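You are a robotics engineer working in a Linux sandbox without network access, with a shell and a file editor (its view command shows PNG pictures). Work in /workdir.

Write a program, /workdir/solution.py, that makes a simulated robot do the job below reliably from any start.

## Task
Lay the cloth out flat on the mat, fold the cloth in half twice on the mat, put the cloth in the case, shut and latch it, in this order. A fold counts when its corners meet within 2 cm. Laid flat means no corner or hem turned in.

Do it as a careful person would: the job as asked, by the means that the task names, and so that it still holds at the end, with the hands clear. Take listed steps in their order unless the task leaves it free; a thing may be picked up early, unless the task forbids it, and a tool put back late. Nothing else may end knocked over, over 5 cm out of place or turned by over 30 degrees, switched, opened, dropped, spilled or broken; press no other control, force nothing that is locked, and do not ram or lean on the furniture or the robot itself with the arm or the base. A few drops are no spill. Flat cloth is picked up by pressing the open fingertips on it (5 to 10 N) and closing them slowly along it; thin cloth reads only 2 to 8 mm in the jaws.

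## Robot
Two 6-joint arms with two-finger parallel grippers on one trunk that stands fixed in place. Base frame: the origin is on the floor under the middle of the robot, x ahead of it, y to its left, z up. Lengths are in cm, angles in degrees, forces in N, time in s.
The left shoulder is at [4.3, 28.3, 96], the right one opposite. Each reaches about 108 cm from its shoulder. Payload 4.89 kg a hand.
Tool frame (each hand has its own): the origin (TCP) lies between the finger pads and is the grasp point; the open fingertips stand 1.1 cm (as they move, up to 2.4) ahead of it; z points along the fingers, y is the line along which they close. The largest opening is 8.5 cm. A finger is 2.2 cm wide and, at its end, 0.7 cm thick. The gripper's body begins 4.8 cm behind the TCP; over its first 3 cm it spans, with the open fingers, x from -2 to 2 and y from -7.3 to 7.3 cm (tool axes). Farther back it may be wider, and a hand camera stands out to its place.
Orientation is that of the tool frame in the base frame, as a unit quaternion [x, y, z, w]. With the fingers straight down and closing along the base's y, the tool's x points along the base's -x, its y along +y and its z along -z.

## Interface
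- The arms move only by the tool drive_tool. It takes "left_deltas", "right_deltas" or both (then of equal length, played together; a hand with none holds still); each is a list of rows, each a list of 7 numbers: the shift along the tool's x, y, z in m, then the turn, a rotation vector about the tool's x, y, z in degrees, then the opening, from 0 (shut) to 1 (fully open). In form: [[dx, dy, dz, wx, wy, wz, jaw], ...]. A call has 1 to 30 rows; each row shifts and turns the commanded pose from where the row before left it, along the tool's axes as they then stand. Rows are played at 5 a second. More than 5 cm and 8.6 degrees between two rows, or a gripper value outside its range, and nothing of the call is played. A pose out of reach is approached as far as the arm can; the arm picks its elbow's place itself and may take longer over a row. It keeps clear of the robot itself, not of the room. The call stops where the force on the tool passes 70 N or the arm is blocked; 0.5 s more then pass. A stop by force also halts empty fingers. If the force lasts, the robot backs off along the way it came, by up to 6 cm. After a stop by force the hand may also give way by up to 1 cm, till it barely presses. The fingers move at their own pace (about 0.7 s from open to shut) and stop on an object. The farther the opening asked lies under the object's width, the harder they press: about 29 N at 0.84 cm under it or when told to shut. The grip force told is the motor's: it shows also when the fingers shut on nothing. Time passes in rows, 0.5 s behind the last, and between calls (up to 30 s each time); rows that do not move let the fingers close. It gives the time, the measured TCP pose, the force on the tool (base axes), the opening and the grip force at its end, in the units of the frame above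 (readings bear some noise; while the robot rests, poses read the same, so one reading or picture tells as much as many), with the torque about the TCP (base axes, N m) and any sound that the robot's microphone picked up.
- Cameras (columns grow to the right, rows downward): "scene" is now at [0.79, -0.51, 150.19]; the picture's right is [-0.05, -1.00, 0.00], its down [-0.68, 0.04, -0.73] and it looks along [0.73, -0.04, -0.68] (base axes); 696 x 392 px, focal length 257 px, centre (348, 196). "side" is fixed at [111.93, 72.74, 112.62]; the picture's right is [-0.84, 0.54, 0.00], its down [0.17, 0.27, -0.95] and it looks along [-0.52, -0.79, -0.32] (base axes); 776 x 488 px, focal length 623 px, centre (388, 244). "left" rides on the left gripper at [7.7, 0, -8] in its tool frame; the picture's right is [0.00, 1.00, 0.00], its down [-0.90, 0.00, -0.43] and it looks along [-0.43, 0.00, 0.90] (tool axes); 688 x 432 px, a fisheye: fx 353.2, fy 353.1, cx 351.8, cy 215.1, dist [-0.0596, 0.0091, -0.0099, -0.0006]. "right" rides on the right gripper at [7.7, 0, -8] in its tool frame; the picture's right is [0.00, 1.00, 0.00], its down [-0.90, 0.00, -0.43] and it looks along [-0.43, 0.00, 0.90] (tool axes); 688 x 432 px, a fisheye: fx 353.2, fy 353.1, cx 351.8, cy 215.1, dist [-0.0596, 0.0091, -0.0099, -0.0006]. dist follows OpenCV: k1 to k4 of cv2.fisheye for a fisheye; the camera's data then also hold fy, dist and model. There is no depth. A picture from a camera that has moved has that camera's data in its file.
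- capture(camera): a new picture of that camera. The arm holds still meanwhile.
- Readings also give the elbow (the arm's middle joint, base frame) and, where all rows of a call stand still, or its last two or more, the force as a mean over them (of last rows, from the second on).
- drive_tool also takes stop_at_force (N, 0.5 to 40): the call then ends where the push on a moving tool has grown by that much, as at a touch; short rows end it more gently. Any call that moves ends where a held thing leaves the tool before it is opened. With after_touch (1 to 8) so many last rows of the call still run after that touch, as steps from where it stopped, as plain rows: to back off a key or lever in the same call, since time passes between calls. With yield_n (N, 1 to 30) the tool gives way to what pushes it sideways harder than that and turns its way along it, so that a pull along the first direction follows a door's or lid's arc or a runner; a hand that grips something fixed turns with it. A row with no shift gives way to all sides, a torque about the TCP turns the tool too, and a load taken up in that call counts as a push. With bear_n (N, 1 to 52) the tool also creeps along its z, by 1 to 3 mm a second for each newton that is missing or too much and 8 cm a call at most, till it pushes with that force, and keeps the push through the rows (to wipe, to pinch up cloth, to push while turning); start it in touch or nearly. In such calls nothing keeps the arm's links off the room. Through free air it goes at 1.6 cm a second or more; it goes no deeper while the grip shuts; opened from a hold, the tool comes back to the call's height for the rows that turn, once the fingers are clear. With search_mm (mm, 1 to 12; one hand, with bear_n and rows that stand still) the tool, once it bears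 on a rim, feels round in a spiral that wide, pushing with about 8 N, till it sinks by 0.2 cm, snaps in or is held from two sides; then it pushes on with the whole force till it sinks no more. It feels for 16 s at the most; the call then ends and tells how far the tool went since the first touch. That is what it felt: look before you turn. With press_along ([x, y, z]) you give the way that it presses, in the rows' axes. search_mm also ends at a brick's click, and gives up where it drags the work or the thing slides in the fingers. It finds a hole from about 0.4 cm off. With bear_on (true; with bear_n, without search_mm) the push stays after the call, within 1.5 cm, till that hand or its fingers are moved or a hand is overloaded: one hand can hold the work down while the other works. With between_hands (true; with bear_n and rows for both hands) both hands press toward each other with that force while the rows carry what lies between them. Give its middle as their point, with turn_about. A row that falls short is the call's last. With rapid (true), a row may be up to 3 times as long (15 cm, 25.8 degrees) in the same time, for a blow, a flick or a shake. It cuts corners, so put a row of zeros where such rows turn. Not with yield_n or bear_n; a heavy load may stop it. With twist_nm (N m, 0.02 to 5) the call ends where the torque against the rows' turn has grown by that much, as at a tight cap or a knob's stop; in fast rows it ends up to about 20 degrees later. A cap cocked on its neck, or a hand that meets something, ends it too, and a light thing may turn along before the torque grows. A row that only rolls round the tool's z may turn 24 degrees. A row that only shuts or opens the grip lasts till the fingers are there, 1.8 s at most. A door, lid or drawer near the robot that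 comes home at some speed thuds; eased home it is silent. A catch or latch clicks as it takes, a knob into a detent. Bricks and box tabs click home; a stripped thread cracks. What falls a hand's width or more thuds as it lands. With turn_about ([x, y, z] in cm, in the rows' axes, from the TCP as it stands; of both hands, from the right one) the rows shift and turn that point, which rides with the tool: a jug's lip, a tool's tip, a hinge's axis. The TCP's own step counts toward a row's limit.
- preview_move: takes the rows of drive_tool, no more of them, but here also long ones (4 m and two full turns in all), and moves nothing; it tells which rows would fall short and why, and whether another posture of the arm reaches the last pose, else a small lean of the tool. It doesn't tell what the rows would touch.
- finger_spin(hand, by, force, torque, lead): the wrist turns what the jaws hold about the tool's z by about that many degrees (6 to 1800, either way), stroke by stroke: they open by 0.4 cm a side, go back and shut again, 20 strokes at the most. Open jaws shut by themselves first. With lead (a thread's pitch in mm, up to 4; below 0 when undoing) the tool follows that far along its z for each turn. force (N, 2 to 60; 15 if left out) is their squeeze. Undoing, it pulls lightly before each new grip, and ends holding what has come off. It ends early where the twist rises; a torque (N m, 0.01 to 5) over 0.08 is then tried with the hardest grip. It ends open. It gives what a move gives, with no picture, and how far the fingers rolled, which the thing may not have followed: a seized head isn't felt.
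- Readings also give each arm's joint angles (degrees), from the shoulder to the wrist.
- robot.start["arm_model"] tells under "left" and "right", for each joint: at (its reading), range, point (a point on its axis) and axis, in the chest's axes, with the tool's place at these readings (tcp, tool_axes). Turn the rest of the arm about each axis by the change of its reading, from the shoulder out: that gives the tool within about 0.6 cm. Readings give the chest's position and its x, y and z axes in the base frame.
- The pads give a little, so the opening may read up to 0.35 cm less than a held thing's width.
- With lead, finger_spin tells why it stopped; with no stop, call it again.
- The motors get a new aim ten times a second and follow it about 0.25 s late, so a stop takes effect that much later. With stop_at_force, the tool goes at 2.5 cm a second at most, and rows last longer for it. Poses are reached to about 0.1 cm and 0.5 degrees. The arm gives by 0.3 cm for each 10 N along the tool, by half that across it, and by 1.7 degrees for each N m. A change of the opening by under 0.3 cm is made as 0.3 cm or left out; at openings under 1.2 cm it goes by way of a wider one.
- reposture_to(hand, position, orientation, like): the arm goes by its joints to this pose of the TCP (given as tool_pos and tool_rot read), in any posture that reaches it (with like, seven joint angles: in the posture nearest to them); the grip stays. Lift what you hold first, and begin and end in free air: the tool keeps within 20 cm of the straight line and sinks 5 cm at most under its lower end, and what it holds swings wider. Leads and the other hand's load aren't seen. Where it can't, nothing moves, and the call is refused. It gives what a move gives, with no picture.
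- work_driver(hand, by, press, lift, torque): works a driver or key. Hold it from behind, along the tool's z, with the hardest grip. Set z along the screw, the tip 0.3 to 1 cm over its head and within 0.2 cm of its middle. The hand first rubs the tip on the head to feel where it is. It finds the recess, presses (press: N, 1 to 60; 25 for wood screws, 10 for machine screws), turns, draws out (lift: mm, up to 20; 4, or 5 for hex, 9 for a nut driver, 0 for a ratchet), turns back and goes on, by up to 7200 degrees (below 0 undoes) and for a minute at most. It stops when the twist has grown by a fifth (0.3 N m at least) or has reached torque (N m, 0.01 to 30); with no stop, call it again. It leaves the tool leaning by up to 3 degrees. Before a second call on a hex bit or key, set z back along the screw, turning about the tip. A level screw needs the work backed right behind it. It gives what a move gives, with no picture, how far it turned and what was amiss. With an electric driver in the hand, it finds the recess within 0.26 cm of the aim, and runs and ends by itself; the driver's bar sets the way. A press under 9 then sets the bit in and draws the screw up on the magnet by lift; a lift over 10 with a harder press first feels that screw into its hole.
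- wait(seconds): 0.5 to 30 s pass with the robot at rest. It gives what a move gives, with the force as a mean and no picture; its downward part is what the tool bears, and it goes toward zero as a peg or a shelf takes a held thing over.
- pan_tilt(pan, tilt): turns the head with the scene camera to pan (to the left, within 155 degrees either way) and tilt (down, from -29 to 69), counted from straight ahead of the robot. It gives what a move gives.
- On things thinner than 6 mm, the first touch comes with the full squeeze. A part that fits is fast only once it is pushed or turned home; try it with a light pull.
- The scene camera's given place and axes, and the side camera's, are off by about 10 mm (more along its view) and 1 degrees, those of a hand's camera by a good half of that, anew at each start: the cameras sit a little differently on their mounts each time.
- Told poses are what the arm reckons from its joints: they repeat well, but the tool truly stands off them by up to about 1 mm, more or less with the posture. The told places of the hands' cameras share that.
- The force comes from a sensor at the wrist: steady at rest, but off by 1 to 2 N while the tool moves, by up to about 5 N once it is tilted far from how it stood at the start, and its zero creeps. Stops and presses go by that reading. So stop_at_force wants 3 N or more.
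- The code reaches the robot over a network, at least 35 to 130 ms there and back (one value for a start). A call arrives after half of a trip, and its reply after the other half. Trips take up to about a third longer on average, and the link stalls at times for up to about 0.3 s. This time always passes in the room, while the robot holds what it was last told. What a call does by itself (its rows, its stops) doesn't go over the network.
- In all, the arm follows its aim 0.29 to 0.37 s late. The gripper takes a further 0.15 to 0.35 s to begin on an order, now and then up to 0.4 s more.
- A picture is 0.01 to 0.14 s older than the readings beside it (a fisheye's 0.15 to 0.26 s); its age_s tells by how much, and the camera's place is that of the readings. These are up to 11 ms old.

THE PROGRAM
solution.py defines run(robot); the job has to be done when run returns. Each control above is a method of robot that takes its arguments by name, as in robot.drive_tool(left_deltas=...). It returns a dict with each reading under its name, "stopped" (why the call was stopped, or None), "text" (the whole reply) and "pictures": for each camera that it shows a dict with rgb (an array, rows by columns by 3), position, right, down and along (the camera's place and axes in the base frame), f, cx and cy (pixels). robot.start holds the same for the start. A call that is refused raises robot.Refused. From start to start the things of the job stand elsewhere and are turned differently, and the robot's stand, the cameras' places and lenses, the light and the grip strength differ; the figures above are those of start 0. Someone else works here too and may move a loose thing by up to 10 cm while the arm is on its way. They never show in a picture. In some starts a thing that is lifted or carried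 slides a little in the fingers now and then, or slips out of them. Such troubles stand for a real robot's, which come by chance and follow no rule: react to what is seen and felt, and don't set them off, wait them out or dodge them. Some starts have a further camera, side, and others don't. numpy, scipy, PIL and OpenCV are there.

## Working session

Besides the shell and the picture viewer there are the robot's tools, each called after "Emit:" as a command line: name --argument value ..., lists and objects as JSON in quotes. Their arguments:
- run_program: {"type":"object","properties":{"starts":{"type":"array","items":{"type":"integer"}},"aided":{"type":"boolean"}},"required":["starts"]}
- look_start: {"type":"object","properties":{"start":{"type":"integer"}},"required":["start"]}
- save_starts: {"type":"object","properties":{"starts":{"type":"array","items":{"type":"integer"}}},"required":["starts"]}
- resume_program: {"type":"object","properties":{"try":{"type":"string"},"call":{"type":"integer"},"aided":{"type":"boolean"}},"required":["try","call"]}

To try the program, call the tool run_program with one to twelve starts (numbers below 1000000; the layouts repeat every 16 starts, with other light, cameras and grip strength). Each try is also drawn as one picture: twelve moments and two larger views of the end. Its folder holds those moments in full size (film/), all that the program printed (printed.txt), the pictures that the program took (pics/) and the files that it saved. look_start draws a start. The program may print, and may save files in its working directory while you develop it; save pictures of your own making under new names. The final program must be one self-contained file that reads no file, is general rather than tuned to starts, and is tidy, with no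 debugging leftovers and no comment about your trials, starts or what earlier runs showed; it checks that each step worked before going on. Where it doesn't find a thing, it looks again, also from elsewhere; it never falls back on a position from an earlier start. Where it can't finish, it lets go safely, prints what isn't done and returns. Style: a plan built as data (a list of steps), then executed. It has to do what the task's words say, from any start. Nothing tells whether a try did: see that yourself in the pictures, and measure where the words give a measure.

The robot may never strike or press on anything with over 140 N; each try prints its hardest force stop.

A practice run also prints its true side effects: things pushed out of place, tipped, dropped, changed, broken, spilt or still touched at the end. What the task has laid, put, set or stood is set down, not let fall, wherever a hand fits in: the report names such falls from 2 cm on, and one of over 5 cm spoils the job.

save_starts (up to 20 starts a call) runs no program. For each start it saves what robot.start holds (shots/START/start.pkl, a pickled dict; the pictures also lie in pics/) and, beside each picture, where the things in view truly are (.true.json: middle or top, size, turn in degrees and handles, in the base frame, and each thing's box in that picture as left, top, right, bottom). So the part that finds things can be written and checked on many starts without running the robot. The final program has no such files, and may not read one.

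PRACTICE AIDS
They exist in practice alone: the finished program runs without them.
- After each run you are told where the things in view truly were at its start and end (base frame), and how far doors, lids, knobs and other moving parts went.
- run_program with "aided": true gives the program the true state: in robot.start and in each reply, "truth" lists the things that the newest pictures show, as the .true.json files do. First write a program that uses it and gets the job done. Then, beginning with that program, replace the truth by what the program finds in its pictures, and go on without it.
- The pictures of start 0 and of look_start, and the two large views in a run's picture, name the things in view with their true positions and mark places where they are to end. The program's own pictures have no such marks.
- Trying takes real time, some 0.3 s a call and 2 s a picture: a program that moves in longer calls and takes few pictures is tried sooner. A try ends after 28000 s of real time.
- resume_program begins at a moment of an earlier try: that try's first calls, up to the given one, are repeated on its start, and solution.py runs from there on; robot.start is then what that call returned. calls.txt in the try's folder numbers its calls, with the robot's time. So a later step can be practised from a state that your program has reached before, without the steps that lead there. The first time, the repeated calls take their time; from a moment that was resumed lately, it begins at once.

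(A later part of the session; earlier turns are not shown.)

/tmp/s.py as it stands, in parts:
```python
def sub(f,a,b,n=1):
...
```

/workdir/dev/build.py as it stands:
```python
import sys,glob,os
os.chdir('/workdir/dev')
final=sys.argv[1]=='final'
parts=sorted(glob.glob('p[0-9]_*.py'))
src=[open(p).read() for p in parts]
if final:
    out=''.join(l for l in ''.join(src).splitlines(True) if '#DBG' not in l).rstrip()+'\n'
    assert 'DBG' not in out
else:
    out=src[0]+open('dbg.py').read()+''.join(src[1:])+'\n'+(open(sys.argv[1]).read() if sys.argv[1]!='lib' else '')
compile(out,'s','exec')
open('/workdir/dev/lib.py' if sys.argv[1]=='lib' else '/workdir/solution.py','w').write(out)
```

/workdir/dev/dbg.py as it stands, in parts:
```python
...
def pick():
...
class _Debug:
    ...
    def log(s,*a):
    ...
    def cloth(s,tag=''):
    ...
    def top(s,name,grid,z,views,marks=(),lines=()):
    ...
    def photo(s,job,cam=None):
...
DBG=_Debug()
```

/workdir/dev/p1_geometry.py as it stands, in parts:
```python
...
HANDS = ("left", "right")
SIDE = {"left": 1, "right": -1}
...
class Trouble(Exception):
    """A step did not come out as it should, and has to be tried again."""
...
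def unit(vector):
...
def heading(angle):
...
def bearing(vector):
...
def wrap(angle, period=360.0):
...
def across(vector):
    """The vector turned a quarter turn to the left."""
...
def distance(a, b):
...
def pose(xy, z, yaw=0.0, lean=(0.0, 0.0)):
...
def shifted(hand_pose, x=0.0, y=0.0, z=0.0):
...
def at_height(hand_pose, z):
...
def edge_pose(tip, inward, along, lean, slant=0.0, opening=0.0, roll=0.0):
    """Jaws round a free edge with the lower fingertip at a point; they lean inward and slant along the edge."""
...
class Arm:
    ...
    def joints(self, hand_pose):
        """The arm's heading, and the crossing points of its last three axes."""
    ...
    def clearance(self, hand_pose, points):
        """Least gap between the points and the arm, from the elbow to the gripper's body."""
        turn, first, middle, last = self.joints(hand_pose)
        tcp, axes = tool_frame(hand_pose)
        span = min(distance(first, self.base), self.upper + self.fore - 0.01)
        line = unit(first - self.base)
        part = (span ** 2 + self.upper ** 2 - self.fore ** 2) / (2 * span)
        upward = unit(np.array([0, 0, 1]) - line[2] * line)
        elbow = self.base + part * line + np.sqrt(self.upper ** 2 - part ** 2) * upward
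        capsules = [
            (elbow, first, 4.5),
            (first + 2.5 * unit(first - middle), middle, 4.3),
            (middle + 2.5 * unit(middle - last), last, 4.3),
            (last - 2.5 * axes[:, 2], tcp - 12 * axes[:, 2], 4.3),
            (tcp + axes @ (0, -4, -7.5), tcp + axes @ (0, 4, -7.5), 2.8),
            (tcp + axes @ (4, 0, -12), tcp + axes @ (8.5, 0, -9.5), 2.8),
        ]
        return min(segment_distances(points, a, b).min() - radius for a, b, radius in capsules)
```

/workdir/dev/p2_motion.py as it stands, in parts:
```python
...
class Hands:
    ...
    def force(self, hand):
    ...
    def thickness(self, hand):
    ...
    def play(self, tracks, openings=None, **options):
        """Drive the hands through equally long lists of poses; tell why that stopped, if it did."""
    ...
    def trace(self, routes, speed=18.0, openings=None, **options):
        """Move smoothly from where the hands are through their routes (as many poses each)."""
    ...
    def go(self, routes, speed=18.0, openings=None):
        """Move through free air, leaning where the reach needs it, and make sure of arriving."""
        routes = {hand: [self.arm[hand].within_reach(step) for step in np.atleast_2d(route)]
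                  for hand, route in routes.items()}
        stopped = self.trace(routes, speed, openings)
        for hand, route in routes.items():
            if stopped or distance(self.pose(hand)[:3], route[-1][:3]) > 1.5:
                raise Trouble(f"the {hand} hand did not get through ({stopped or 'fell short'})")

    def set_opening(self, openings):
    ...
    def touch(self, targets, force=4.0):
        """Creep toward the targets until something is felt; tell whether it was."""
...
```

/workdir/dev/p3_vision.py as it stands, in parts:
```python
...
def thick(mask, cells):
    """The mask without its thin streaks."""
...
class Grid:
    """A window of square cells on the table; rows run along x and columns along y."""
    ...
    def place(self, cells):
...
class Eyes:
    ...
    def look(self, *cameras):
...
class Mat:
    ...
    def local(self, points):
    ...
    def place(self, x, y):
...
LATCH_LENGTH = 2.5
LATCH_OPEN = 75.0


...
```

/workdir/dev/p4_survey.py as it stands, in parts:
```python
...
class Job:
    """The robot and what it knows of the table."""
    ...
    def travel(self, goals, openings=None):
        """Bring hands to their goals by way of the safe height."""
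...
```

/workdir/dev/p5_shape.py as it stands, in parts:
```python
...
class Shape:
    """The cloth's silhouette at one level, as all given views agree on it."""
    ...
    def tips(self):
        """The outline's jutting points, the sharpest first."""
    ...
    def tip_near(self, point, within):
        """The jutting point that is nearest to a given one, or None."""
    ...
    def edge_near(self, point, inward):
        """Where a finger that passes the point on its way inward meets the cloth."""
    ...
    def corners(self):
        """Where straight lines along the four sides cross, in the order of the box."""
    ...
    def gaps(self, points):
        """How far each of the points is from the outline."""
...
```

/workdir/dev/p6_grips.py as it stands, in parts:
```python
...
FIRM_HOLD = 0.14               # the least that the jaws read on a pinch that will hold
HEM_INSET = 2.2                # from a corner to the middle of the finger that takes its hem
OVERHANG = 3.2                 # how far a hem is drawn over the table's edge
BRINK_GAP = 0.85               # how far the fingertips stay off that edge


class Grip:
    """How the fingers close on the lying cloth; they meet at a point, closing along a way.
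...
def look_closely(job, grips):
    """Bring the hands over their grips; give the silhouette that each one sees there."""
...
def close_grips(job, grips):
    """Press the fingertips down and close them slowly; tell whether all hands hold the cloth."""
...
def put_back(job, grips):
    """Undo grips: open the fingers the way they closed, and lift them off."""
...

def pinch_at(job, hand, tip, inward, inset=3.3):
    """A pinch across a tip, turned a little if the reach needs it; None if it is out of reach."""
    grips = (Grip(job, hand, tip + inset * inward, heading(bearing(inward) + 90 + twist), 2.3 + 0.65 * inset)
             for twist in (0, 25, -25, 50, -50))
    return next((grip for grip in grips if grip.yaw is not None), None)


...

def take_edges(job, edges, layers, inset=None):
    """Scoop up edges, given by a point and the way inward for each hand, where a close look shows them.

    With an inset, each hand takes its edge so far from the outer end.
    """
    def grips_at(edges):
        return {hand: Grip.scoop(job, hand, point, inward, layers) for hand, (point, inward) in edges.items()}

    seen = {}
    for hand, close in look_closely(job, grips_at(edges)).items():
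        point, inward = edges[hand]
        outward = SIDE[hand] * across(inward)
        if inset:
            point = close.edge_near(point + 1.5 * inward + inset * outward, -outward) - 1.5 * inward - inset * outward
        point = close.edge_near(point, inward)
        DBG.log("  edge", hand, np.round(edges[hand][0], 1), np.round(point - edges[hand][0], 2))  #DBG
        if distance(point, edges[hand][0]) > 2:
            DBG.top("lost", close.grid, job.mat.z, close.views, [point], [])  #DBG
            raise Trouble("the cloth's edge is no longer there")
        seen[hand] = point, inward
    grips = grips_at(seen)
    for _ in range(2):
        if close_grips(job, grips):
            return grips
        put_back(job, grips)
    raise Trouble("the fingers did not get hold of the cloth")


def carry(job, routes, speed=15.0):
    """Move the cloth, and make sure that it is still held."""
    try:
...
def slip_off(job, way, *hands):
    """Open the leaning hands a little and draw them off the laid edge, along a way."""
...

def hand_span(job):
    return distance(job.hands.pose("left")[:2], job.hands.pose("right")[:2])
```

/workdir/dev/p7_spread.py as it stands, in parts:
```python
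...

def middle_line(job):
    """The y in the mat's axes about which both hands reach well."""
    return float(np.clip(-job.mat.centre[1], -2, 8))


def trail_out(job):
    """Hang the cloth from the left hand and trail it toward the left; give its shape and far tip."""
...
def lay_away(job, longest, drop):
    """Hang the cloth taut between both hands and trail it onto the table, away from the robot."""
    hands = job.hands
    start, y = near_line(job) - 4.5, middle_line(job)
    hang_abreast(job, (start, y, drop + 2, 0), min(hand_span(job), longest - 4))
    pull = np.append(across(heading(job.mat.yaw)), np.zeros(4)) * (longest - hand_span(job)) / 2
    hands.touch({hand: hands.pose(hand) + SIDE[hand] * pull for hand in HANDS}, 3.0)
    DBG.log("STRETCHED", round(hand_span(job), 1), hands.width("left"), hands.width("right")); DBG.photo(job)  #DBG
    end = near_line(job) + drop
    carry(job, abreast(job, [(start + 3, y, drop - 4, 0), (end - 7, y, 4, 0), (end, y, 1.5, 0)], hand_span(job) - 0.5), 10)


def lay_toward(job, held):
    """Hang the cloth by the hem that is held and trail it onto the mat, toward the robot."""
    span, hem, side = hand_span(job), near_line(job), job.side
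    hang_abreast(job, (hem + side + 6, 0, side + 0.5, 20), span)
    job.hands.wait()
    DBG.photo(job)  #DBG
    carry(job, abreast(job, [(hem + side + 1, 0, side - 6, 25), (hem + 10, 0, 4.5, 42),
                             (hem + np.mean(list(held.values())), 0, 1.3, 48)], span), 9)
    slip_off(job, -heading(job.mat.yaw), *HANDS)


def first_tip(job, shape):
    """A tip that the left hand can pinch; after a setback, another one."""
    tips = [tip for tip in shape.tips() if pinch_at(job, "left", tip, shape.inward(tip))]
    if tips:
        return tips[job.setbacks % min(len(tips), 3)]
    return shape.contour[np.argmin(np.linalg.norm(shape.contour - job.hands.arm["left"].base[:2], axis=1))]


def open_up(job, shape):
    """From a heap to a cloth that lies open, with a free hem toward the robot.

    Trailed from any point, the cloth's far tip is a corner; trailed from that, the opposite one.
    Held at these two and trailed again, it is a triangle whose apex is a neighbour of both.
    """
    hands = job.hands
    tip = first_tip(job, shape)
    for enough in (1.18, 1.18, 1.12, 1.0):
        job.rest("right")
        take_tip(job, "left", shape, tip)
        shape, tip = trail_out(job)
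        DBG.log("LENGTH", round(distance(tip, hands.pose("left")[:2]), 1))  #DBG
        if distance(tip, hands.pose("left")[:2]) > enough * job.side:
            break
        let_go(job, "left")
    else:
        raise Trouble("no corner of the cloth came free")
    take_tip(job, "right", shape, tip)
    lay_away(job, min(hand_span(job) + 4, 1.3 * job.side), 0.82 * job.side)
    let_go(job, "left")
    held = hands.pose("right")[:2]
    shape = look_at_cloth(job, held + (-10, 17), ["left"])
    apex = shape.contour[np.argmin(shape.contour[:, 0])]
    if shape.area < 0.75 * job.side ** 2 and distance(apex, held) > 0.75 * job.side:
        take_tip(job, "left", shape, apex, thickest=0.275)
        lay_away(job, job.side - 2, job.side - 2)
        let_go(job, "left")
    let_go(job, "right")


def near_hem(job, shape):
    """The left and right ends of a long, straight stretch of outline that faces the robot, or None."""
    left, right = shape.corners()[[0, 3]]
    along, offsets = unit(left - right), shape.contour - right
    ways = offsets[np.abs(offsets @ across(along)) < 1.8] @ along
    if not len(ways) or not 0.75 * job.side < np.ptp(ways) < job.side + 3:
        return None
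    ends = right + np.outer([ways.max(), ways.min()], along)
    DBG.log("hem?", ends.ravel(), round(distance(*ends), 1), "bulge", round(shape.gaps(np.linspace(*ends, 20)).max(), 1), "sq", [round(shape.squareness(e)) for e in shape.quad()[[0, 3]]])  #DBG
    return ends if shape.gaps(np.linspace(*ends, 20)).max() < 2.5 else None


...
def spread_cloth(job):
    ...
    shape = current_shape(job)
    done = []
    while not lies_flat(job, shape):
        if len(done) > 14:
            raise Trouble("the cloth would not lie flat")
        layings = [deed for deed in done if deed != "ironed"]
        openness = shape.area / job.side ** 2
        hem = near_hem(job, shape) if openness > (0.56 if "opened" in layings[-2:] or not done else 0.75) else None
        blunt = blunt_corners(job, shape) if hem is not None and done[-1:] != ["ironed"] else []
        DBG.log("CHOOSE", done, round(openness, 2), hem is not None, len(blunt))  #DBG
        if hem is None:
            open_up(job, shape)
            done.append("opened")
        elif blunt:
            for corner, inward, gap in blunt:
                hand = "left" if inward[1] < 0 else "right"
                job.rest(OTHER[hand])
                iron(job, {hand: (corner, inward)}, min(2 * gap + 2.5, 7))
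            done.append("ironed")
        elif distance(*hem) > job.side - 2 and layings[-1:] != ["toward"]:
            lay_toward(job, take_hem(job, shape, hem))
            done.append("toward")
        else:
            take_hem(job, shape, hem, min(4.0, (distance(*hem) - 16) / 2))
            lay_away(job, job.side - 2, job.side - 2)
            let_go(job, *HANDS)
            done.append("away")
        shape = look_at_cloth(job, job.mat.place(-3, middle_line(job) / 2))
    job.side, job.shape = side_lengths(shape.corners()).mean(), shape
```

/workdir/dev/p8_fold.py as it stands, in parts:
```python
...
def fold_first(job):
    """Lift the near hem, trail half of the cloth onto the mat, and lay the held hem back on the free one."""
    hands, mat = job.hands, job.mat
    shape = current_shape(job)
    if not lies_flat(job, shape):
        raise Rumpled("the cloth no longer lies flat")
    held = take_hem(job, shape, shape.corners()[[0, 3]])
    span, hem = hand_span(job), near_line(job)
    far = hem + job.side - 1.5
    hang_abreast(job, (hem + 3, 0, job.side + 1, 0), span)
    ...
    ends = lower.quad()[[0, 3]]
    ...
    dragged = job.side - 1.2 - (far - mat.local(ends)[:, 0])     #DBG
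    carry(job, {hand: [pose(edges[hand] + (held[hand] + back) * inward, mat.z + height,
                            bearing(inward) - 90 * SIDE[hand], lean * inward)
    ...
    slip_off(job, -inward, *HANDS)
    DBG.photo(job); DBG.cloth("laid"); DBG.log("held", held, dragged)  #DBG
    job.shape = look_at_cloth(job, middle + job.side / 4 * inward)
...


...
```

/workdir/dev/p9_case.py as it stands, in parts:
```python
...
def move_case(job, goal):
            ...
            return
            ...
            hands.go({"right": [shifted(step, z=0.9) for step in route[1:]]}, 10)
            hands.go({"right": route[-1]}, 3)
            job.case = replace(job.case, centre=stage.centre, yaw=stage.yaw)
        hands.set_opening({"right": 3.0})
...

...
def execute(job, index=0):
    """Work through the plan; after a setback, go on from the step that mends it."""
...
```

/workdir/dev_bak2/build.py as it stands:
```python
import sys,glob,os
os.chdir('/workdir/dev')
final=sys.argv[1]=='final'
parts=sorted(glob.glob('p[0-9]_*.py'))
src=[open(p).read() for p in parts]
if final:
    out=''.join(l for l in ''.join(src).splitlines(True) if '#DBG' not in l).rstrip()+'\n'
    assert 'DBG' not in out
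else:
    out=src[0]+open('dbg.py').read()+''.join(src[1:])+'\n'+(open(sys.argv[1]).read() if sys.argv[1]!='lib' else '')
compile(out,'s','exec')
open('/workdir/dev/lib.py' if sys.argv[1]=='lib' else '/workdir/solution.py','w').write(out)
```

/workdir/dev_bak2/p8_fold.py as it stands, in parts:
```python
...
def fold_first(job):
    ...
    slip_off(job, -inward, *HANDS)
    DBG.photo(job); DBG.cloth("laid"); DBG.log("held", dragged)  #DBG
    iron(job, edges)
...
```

```bash
cd /workdir; cat > /tmp/an4.py <<'E'
import re,sys,glob,numpy as np
from ast import literal_eval as L
tot=[]
for d in sorted(sum((glob.glob('runs/'+a+'_*') for a in sys.argv[1:]),[])):
    out=[];K=None;dr=[]
    for l in open(d+'/log.txt'):
        m=re.search(r'TRUE cloth look (\[\[.*?\]\])',l)
        if m: K=np.array(L(m[1]))
        if '  drive' in l: dr.append(l)
        m=re.search(r"GRIP \[\('(\w+)', 0, ([\d.]+), array\(\[ *([-\d.]+) *, *([-\d.]+) *\]\), ([\d.]+)",l)
        if m:
            g=np.array([float(m[3]),float(m[4])]); dg=np.linalg.norm(K[:,:2]-g,axis=1); kg=dg.argmin()
            h=m[1][0]
            q=re.search(h+r' \[(.*?)\] w([\d.]+)',dr[-2]); 
            t=[int(re.match(r'\[\d+ (\d+)s',x)[1]) for x in dr[-3:-1]]
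            p=list(map(float,q[1].split()))
            out.append('%s%d(%.1f,z%.1f,lean%.0f,%ds):%s>%s'%(h,kg,dg.min(),K[kg,2],np.hypot(*p[4:]),t[1]-t[0],q[2],m[5])+('***' if float(m[5])<0.14 else ''))
            tot.append((kg,dg.min(),float(m[5])))
    print(d[-2:],'  '.join(out))
tot=np.array(tot)
for k in range(4):
    s=tot[(tot[:,0]==k)&(tot[:,1]<4.5)]; print(k,len(s),(s[:,2]<0.14).sum())
E
python3 /tmp/an4.py 077
```

```text
48 l3(3.3,z74.1,lean0,5s):0.15>0.15  l1(3.9,z74.4,lean0,9s):0.15>0.15  l3(2.7,z74.8,lean0,9s):0.65>0.19  l1(3.6,z74.3,lean0,3s):0.12>0.09***  l1(4.1,z74.3,lean0,3s):0.12>0.12***  l1(2.8,z74.3,lean0,8s):0.09>0.03***  l1(3.3,z74.3,lean0,9s):0.47>0.15  r3(3.3,z74.3,lean0,9s):0.43>0.19  l0(3.4,z74.4,lean0,5s):0.15>0.15
49 l2(3.4,z74.1,lean0,8s):0.51>0.27  l1(2.6,z74.3,lean0,8s):0.51>0.2  l2(3.5,z74.3,lean0,10s):0.61>0.2  l0(3.7,z74.3,lean0,9s):0.51>0.2  l2(1.6,z77.2,lean1,10s):0.51>0.24  l0(3.1,z74.7,lean0,9s):0.61>0.2  l2(3.9,z74.8,lean0,9s):0.61>0.54  l0(3.5,z74.3,lean0,8s):0.54>0.2  l0(2.7,z76.8,lean1,8s):0.75>0.17  l2(3.2,z75.3,lean0,9s):0.65>0.27  l0(2.5,z75.9,lean0,10s):0.71>0.2  l2(3.0,z75.2,lean0,8s):0.48>0.24
50 l2(3.0,z74.1,lean0,9s):0.28>0.28  l0(2.9,z75.3,lean0,9s):0.41>0.32  l2(2.7,z74.4,lean0,5s):0.20>0.2  l0(3.6,z74.3,lean0,10s):0.28>0.28  l2(2.9,z75.6,lean0,4s):0.76>0.13***  l2(3.3,z75.6,lean0,4s):0.20>0.15  l0(3.3,z74.7,lean0,9s):0.24>0.2  l2(3.6,z74.3,lean0,9s):0.36>0.24  l0(1.4,z78.3,lean1,5s):0.24>0.24  l0(4.4,z75.1,lean0,6s):0.20>0.15  l2(3.2,z75.3,lean0,8s):0.32>0.28  l0(3.6,z74.3,lean0,5s):0.20>0.2
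52 l3(1.3,z74.2,lean0,4s):0.39>0.39  l3(3.4,z75.4,lean0,9s):0.39>0.39  l3(2.2,z74.4,lean0,8s):0.37>0.32  l2(3.6,z74.3,lean0,8s):0.28>0.21  l3(1.5,z74.7,lean0,4s):0.00>0.0***  l3(0.9,z74.7,lean1,4s):0.76>0.0***  l3(2.6,z74.7,lean0,8s):0.28>0.21  l2(2.7,z75.5,lean0,8s):0.32>0.28  l0(2.8,z75.5,lean2,5s):0.32>0.23  l2(4.9,z76.4,lean0,9s):0.23>0.23  l2(3.4,z77.7,lean0,8s):0.37>0.21  l0(2.6,z75.7,lean0,8s):0.44>0.21  l2(2.7,z75.5,lean0,6s):0.21>0.21
53 l2(3.0,z74.1,lean0,10s):0.40>0.24  l0(3.4,z74.3,lean0,9s):0.24>0.24  l2(3.3,z74.4,lean0,8s):0.64>0.24  l0(2.8,z75.4,lean0,9s):0.44>0.24  r2(3.3,z74.3,lean21,1s):2.88>0.2  l3(2.5,z74.6,lean0,8s):0.28>0.0***  l3(2.8,z74.6,lean0,3s):0.16>0.12***  l3(2.2,z74.6,lean0,10s):0.12>0.0***  l3(2.1,z74.6,lean0,8s):0.24>0.2
55 l2(3.2,z74.1,lean0,8s):0.67>0.24  l0(3.4,z74.3,lean0,10s):0.29>0.24  l2(3.3,z74.4,lean0,10s):0.64>0.19  l0(5.3,z78.1,lean0,9s):0.61>0.19  l0(5.6,z75.0,lean0,9s):0.61>0.0***  l0(6.6,z75.0,lean0,8s):0.67>0.16  l2(3.1,z75.0,lean0,5s):0.19>0.19  l0(3.5,z74.4,lean0,9s):0.64>0.24  l2(3.4,z74.3,lean0,9s):0.51>0.24  r0(3.3,z74.6,lean0,5s):0.24>0.24  l1(3.4,z74.5,lean0,4s):0.08>0.08***  l1(4.0,z74.5,lean0,4s):0.19>0.19
56 l2(3.0,z75.0,lean0,4s):0.20>0.2  l0(3.3,z74.4,lean1,9s):0.60>0.2  l2(3.0,z75.1,lean0,10s):0.56>0.2  l0(2.8,z75.2,lean1,4s):0.32>0.24  l0(6.2,z74.7,lean0,8s):0.56>0.16  l2(3.2,z74.6,lean1,8s):0.52>0.2  l0(3.3,z75.6,lean0,10s):0.52>0.24  l2(2.5,z75.7,lean0,4s):0.20>0.2  l2(6.8,z76.9,lean0,8s):0.24>0.2  l0(2.7,z75.5,lean0,4s):1.24>1.24  l2(2.3,z76.0,lean0,10s):0.40>0.2  r0(3.4,z75.2,lean1,9s):0.68>0.2
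58 l2(3.3,z74.1,lean0,9s):0.53>0.23  l0(3.3,z74.3,lean0,6s):0.19>0.19  l2(2.8,z75.2,lean0,9s):0.19>0.19  l0(3.4,z74.9,lean0,6s):0.27>0.19  l3(2.4,z74.1,lean0,8s):0.00>0.0***  l3(2.6,z74.1,lean0,4s):0.15>0.15  r3(3.6,z74.3,lean10,6s):0.15>0.15  l2(2.7,z74.5,lean0,8s):0.27>0.15  l1(3.6,z75.1,lean0,8s):0.34>0.19  r3(3.8,z75.0,lean0,8s):0.19>0.19  l0(1.9,z74.3,lean0,8s):0.23>0.23
59 l2(3.4,z74.1,lean0,6s):0.20>0.2  r0(3.7,z75.4,lean0,9s):0.29>0.23  l3(1.6,z74.2,lean0,6s):0.13>0.13***  l3(1.4,z74.2,lean1,9s):0.49>0.2  l0(2.5,z74.4,lean0,9s):0.40>0.16  r2(3.5,z74.8,lean0,10s):0.40>0.2  l0(2.4,z76.0,lean0,10s):0.29>0.29  r2(3.6,z74.7,lean0,9s):0.36>0.29  l0(3.1,z77.8,lean0,9s):0.29>0.29  r2(3.6,z74.3,lean0,4s):0.20>0.2  l3(2.0,z75.1,lean0,10s):0.52>0.0***  l3(2.4,z75.1,lean0,4s):0.16>0.16
60 l0(3.3,z74.1,lean0,5s):0.32>0.32  l3(3.3,z74.4,lean0,9s):0.35>0.19  l1(3.0,z74.3,lean0,9s):0.27>0.24  l2(4.2,z74.3,lean0,10s):0.32>0.19  l0(3.5,z74.3,lean1,4s):0.19>0.19  l2(1.7,z76.7,lean0,5s):1.24>0.16  l0(3.1,z75.0,lean0,6s):0.24>0.24  l2(3.0,z74.9,lean1,5s):0.19>0.19  l1(3.5,z74.3,lean0,8s):0.27>0.16  r3(3.6,z74.8,lean0,6s):0.08>0.08***  r3(4.0,z74.8,lean0,4s):0.08>0.08***  r3(3.1,z74.8,lean1,6s):0.00>0.0***  r3(3.7,z74.8,lean0,5s):0.08>0.03***  l1(0.8,z77.3,lean1,4s):0.19>0.19
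61 l3(3.0,z74.1,lean0,10s):0.49>0.19  r1(3.2,z74.6,lean0,9s):0.49>0.0***  r1(3.6,z74.6,lean1,10s):0.34>0.0***  r1(2.5,z74.6,lean0,9s):0.49>0.0***  r1(3.0,z74.6,lean0,9s):0.19>0.19  l0(2.8,z74.3,lean0,8s):0.49>0.19  l1(2.6,z75.7,lean0,8s):0.46>0.15  r3(3.2,z74.7,lean0,9s):0.11>0.11***  r3(3.6,z74.7,lean0,10s):0.65>0.19  l2(3.3,z75.3,lean1,11s):0.19>0.19
63 l0(2.9,z75.1,lean0,10s):0.76>0.39  l3(0.4,z75.9,lean1,5s):0.23>0.23  l1(5.2,z74.1,lean0,5s):1.40>1.36  l3(3.4,z74.5,lean0,8s):0.37>0.0***  l3(3.4,z74.5,lean0,6s):0.21>0.21  r1(4.3,z77.0,lean0,5s):1.36>1.31  l0(2.0,z75.3,lean0,8s):0.21>0.21  l1(2.5,z76.3,lean0,8s):0.37>0.12***  l1(3.5,z76.3,lean0,9s):0.32>0.0***  l1(3.9,z76.3,lean0,10s):0.23>0.16
0 37 0
1 21 9
2 39 1
3 32 14
```

```bash
cd /workdir/dev; cat /tmp/s.py; cat > /tmp/ed1.py <<'E'
exec(open('/tmp/s.py').read())
sub('p2_motion.py' if False else 'p2_motion.py','''        stopped = self.trace(routes, speed, openings)
        for hand, route in routes.items():
            if stopped or distance(self.pose(hand)[:3], route[-1][:3]) > 1.5:
                raise Trouble(f"the {hand} hand did not get through ({stopped or 'fell short'})")
''','''        for _ in range(2):
            stopped = self.trace(routes, speed, openings)
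            routes = {hand: route[-1:] for hand, route in routes.items()}
            short = max(distance(self.pose(hand)[:3], route[0][:3]) for hand, route in routes.items())
            if stopped or not 0.8 < short < 4:
                break
        if stopped or short > 1.5:
            raise Trouble(f"a hand did not get through ({stopped or 'fell short'})")
''')
sub('p9_case.py','''            hands.go({"right": route[-1]}, 3)
''','''            hands.touch({"right": route[-1]}, 8.0)
''')
s=open('p6_grips.py').read()
a=s.index('def pinch_at('); b=s.index('def take_edges(')
new='''def pinch_at(job, hand, tip, inward, turn=0):
    """A pinch at a tip, across it or (turned by 45 degrees) along one of its sides; None if out of reach."""
    point = tip + 3.3 * heading(bearing(inward) - 0.42 * turn)
    grips = (Grip(job, hand, point, heading(bearing(inward) + 90 + turn + twist), 4.3)
             for twist in (0, 25, -25, 50, -50))
    return next((grip for grip in grips if grip.yaw is not None), None)


def take_tip(job, hand, shape, tip, thickest=0.3):
    """Pinch up a jutting tip; try another way after a miss, a slight hold or one that is too thick."""
    hands = job.hands
    inward = shape.inward(tip)
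    for turn, limit in zip(DBG.turns, (thickest, thickest, np.inf, np.inf)):
        grip = pinch_at(job, hand, tip, inward, turn)
        if grip:
            close = look_closely(job, {hand: grip})[hand]
            DBG.top("close", close.grid, job.mat.z, close.views, [tip] + close.tips(), [])  #DBG
            seen = close.tip_near(tip, 3.0)
            tip = close.edge_near(tip, inward) if seen is None else seen
            grip = pinch_at(job, hand, tip, inward, turn)
        if not grip:
            raise Trouble(f"the cloth is out of the {hand} hand's reach")
        DBG.log("TURN", turn)  #DBG
        close_grips(job, {hand: grip})
        if FIRM_HOLD < hands.thickness(hand) < limit:
            return
        put_back(job, {hand: grip})
    raise Trouble("the fingers did not get hold of the cloth")


def slide_cloth(job, starts, goals):
    """Press both hands' shut fingers on the cloth, slide it over the table and lift them off."""
    hands, mat = job.hands, job.mat

    def stances(points, z):
        yaw = bearing(points["left"] - points["right"]) - 90
        return {hand: pose(point, z, yaw - 90 * SIDE[hand]) for hand, point in points.items()}

    job.travel(stances(starts, mat.z + 4), dict.fromkeys(HANDS, 0))
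    hands.go(stances(starts, mat.z + 0.6), 10)
    hands.play({hand: [hands.pose(hand)] * 5 for hand in HANDS}, bear_n=7, bear_on=True)
    hands.trace({hand: [at_height(step, hands.pose(hand)[2])] for hand, step in stances(goals, mat.z).items()},
                6, bear_n=7, bear_on=True)
    hands.go({hand: shifted(hands.pose(hand), z=10) for hand in HANDS})


def draw_to_brink(job, shape, ends, inset):
    """Slide the cloth till a hem droops over the table's edge; give the y at which each hand is to take it."""
    hands, mat = job.hands, job.mat
    along = unit(ends[0] - ends[1])
    inward, ahead = -across(along), heading(mat.yaw)
    starts = {hand: shape.edge_near(end - SIDE[hand] * inset * along, inward) + (OVERHANG + 0.9) * inward
              for hand, end in zip(HANDS, ends)}
    span = distance(*starts.values()) + 0.3
    goals = {hand: mat.place(job.brink + 0.9, middle_line(job) + SIDE[hand] * span / 2) for hand in HANDS}
    slide_cloth(job, starts, goals)
    hands.set_opening(dict.fromkeys(HANDS, 7.0))
    places = {}
    for hand, view in zip(HANDS, job.eyes.look(*HANDS)):
        close = Shape(job, [view], Grid(goals[hand], 20, 0.1), mat.z - 0.1)
        outward = SIDE[hand] * across(ahead)
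        DBG.top("brink", close.grid, mat.z - 0.1, [view], [goals[hand]])  #DBG
        end = close.edge_near(goals[hand] - 0.6 * ahead + inset * outward, -outward)
        places[hand] = mat.local(end - inset * outward)[1]
    DBG.cloth("at brink"); DBG.log("places", places, [round(mat.local(g)[1], 2) for g in goals.values()], "brink", mat.place(job.brink, 0))  #DBG
    return places


def take_hem(job, shape, ends, inset=HEM_INSET):
    """Take a hem by its faces, which leaves no crease: the lower fingers brush it up from the table's edge."""
    hands, mat = job.hands, job.mat
    ahead = heading(mat.yaw)
    places = draw_to_brink(job, shape, ends, inset)

    def route(*stations):
        return {hand: [edge_pose(np.append(mat.place(job.brink - gap, y), mat.z + height), ahead,
                                 -SIDE[hand] * across(ahead), 65, 0, opening) for gap, height, opening in stations]
                for hand, y in places.items()}

    hands.go(route((7, 2, 5), (4, -3.2, 5), (0.5, -3.2, 5)), 12, dict.fromkeys(HANDS, 5.0))
    DBG.photo(job, "left"); DBG.cloth("under"); DBG.log("force", hands.force("left"), hands.force("right"))  #DBG
    hands.go(route((0.5, -1.9, 5), (BRINK_GAP, -0.3, 5)), 4)
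    DBG.photo(job, "left"); DBG.cloth("brushed")  #DBG
    openings = 5.0 * np.maximum(np.linspace(1, -0.3, 7), 0)
    hands.play(route(*[(BRINK_GAP, 0.1, opening) for opening in openings[:-1]]), dict.fromkeys(HANDS, openings[1:]))
    hands.go(route((0, 2.5, 0)), 8)
    DBG.log("FACE", [round(hands.thickness(h), 2) for h in HANDS], [hands.pose(h)[:3] for h in HANDS]); DBG.cloth("face"); DBG.photo(job, "left"); DBG.photo(job, "right")  #DBG
    if not all(map(hands.holds, HANDS)):
        slip_off(job, -ahead, *HANDS)
        slide_cloth(job, *({hand: mat.place(job.brink + x, y - SIDE[hand]) for hand, y in places.items()}
                           for x in (2.5, 11)))
        raise Trouble("the fingers did not get hold of the hem")


'''
open('p6_grips.py','w').write(s[:a]+new+s[b:])
sub('p6_grips.py','''OVERHANG = 3.2                 # how far a hem is drawn over the table's edge
BRINK_GAP = 0.85               # how far the fingertips stay off that edge
''','''OVERHANG = 2.8                 # how far a hem is drawn over the table's edge
BRINK_GAP = 0.85               # how far the fingertips stay off that edge
HEM_HELD = 1.7                 # how much of the hem they then hold
''')
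sub('p6_grips.py','''def hand_span(job):''','''def middle_line(job):
    """The y in the mat's axes about which both hands reach well."""
    return float(np.clip(-job.mat.centre[1], -2, 8))


def hand_span(job):''')
sub('p7_spread.py','''def middle_line(job):
    """The y in the mat's axes about which both hands reach well."""
    return float(np.clip(-job.mat.centre[1], -2, 8))


''','')
sub('p7_spread.py','''def lay_toward(job, held):''','''def lay_toward(job):''')
sub('p7_spread.py','''(hem + np.mean(list(held.values())), 0, 1.3, 48)''','''(hem + HEM_HELD, 0, 1.3, 48)''')
sub('p7_spread.py','''            lay_toward(job, take_hem(job, shape, hem))
''','''            take_hem(job, shape, hem)
            lay_toward(job)
''')
sub('p7_spread.py','''    tips = [tip for tip in shape.tips() if pinch_at(job, "left", tip, shape.inward(tip))]
''','''    tips = [tip for tip in shape.tips()
            if job.mat.local(tip)[0] > job.brink + 2 and pinch_at(job, "left", tip, shape.inward(tip))]
''')
sub('p7_spread.py','''    for enough in (1.18, 1.18, 1.12, 1.0):''','''    for enough in (0.87, 0.85, 0.75):''')
sub('p7_spread.py','''    take_tip(job, "right", shape, tip)
    lay_away(job, min(hand_span(job) + 4, 1.3 * job.side), 0.82 * job.side)''','''    take_tip(job, "right", shape, tip)
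    lay_away(job, 1.3 * job.side, 0.82 * job.side)''')
sub('p7_spread.py','''distance(apex, held) > 0.75 * job.side:''','''distance(apex, held) > 0.62 * job.side:''')
sub('p7_spread.py','''min(hand_span(job), longest - 4))''','''min(hand_span(job), longest - 7))''')
sub('p7_spread.py','''    return ends if shape.gaps(np.linspace(*ends, 20)).max() < 2.5 else None''','''    on_table = job.mat.local(ends)[:, 0].min() > job.brink + 0.3
    return ends if on_table and shape.gaps(np.linspace(*ends, 20)).max() < 2.5 else None''')
sub('p7_spread.py','''if hem is not None and done[-1:] != ["ironed"] else []''','''if openness > 0.9 and done[-1:] != ["ironed"] else []''')
sub('p8_fold.py','''    held = take_hem(job, shape, shape.corners()[[0, 3]])''','''    take_hem(job, shape, shape.corners()[[0, 3]])''')
sub('p8_fold.py','''(held[hand] + back)''','''(HEM_HELD + back)''')
sub('p8_fold.py','''DBG.log("held", held, dragged)''','''DBG.log("held", dragged)''')
sub('p3_vision.py','LATCH_OPEN = 75.0\n','')
sub('p1_geometry.py','turn, first, middle, last = self.joints(hand_pose)\n        tcp','_, first, middle, last = self.joints(hand_pose)\n        tcp')
E
python3 /tmp/ed1.py; cat > e47.py <<'E'
def run(robot):
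    global OVERHANG, HEM_HELD
    v=pick()
    DBG.limit=760; DBG.stop_at=6
    DBG.turns=[(0,45,-45,0),(45,-45,0,45),(-45,45,0,-45)][v%3]
    OVERHANG=[2.6,3.0][v//3%2]; HEM_HELD=OVERHANG-1.1
    DBG.log("VARIANT",DBG.turns,OVERHANG)
    try: execute(Job(DBG.wrap(robot)))
    except TimeUp: print('time up')
E
python3 build.py e47.py; rm -f /tmp/lock*; python3 - <<'E'
import numpy as np
h=lambda a:np.array([np.cos(np.radians(a)),np.sin(np.radians(a))])
for turn in (0,45,-45):
    # corner at origin, sides along x and y, inward 45
    p=3.3*h(45-0.42*turn); w=h(45+90+turn); print(turn,p.round(2),w.round(2),(p+2.15*w).round(2),(p-2.15*w).round(2))
E
```

```text
def sub(f,a,b,n=1):
    s=open(f).read(); assert a in s,(f,a); open(f,'w').write(s.replace(a,b,n))
0 [2.33 2.33] [-0.71  0.71] [0.81 3.85] [3.85 0.81]
45 [2.96 1.45] [-1.  0.] [0.81 1.45] [5.11 1.45]
-45 [1.45 2.96] [0. 1.] [1.45 5.11] [1.45 0.81]
```

```bash
cd /workdir/dev; python3 - <<'E'
exec(open('/tmp/s.py').read())
sub('p6_grips.py','np.clip(-job.mat.centre[1], -2, 8)','np.clip(-job.mat.centre[1], -4, 12)')
E
python3 build.py e47.py; rm -f /tmp/lock*; python3 lint.py 2>&1 | tail
```

```text
unused local ahead in abreast
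unused local pull in lay_away
unused local square in blunt_corners
unused local edges in fold_first
unused local slant in fold_second
unused local wall in carrying_route
unused local front in carrying_route
unused local flip in carrying_route
unused globals set()
long lines 
```

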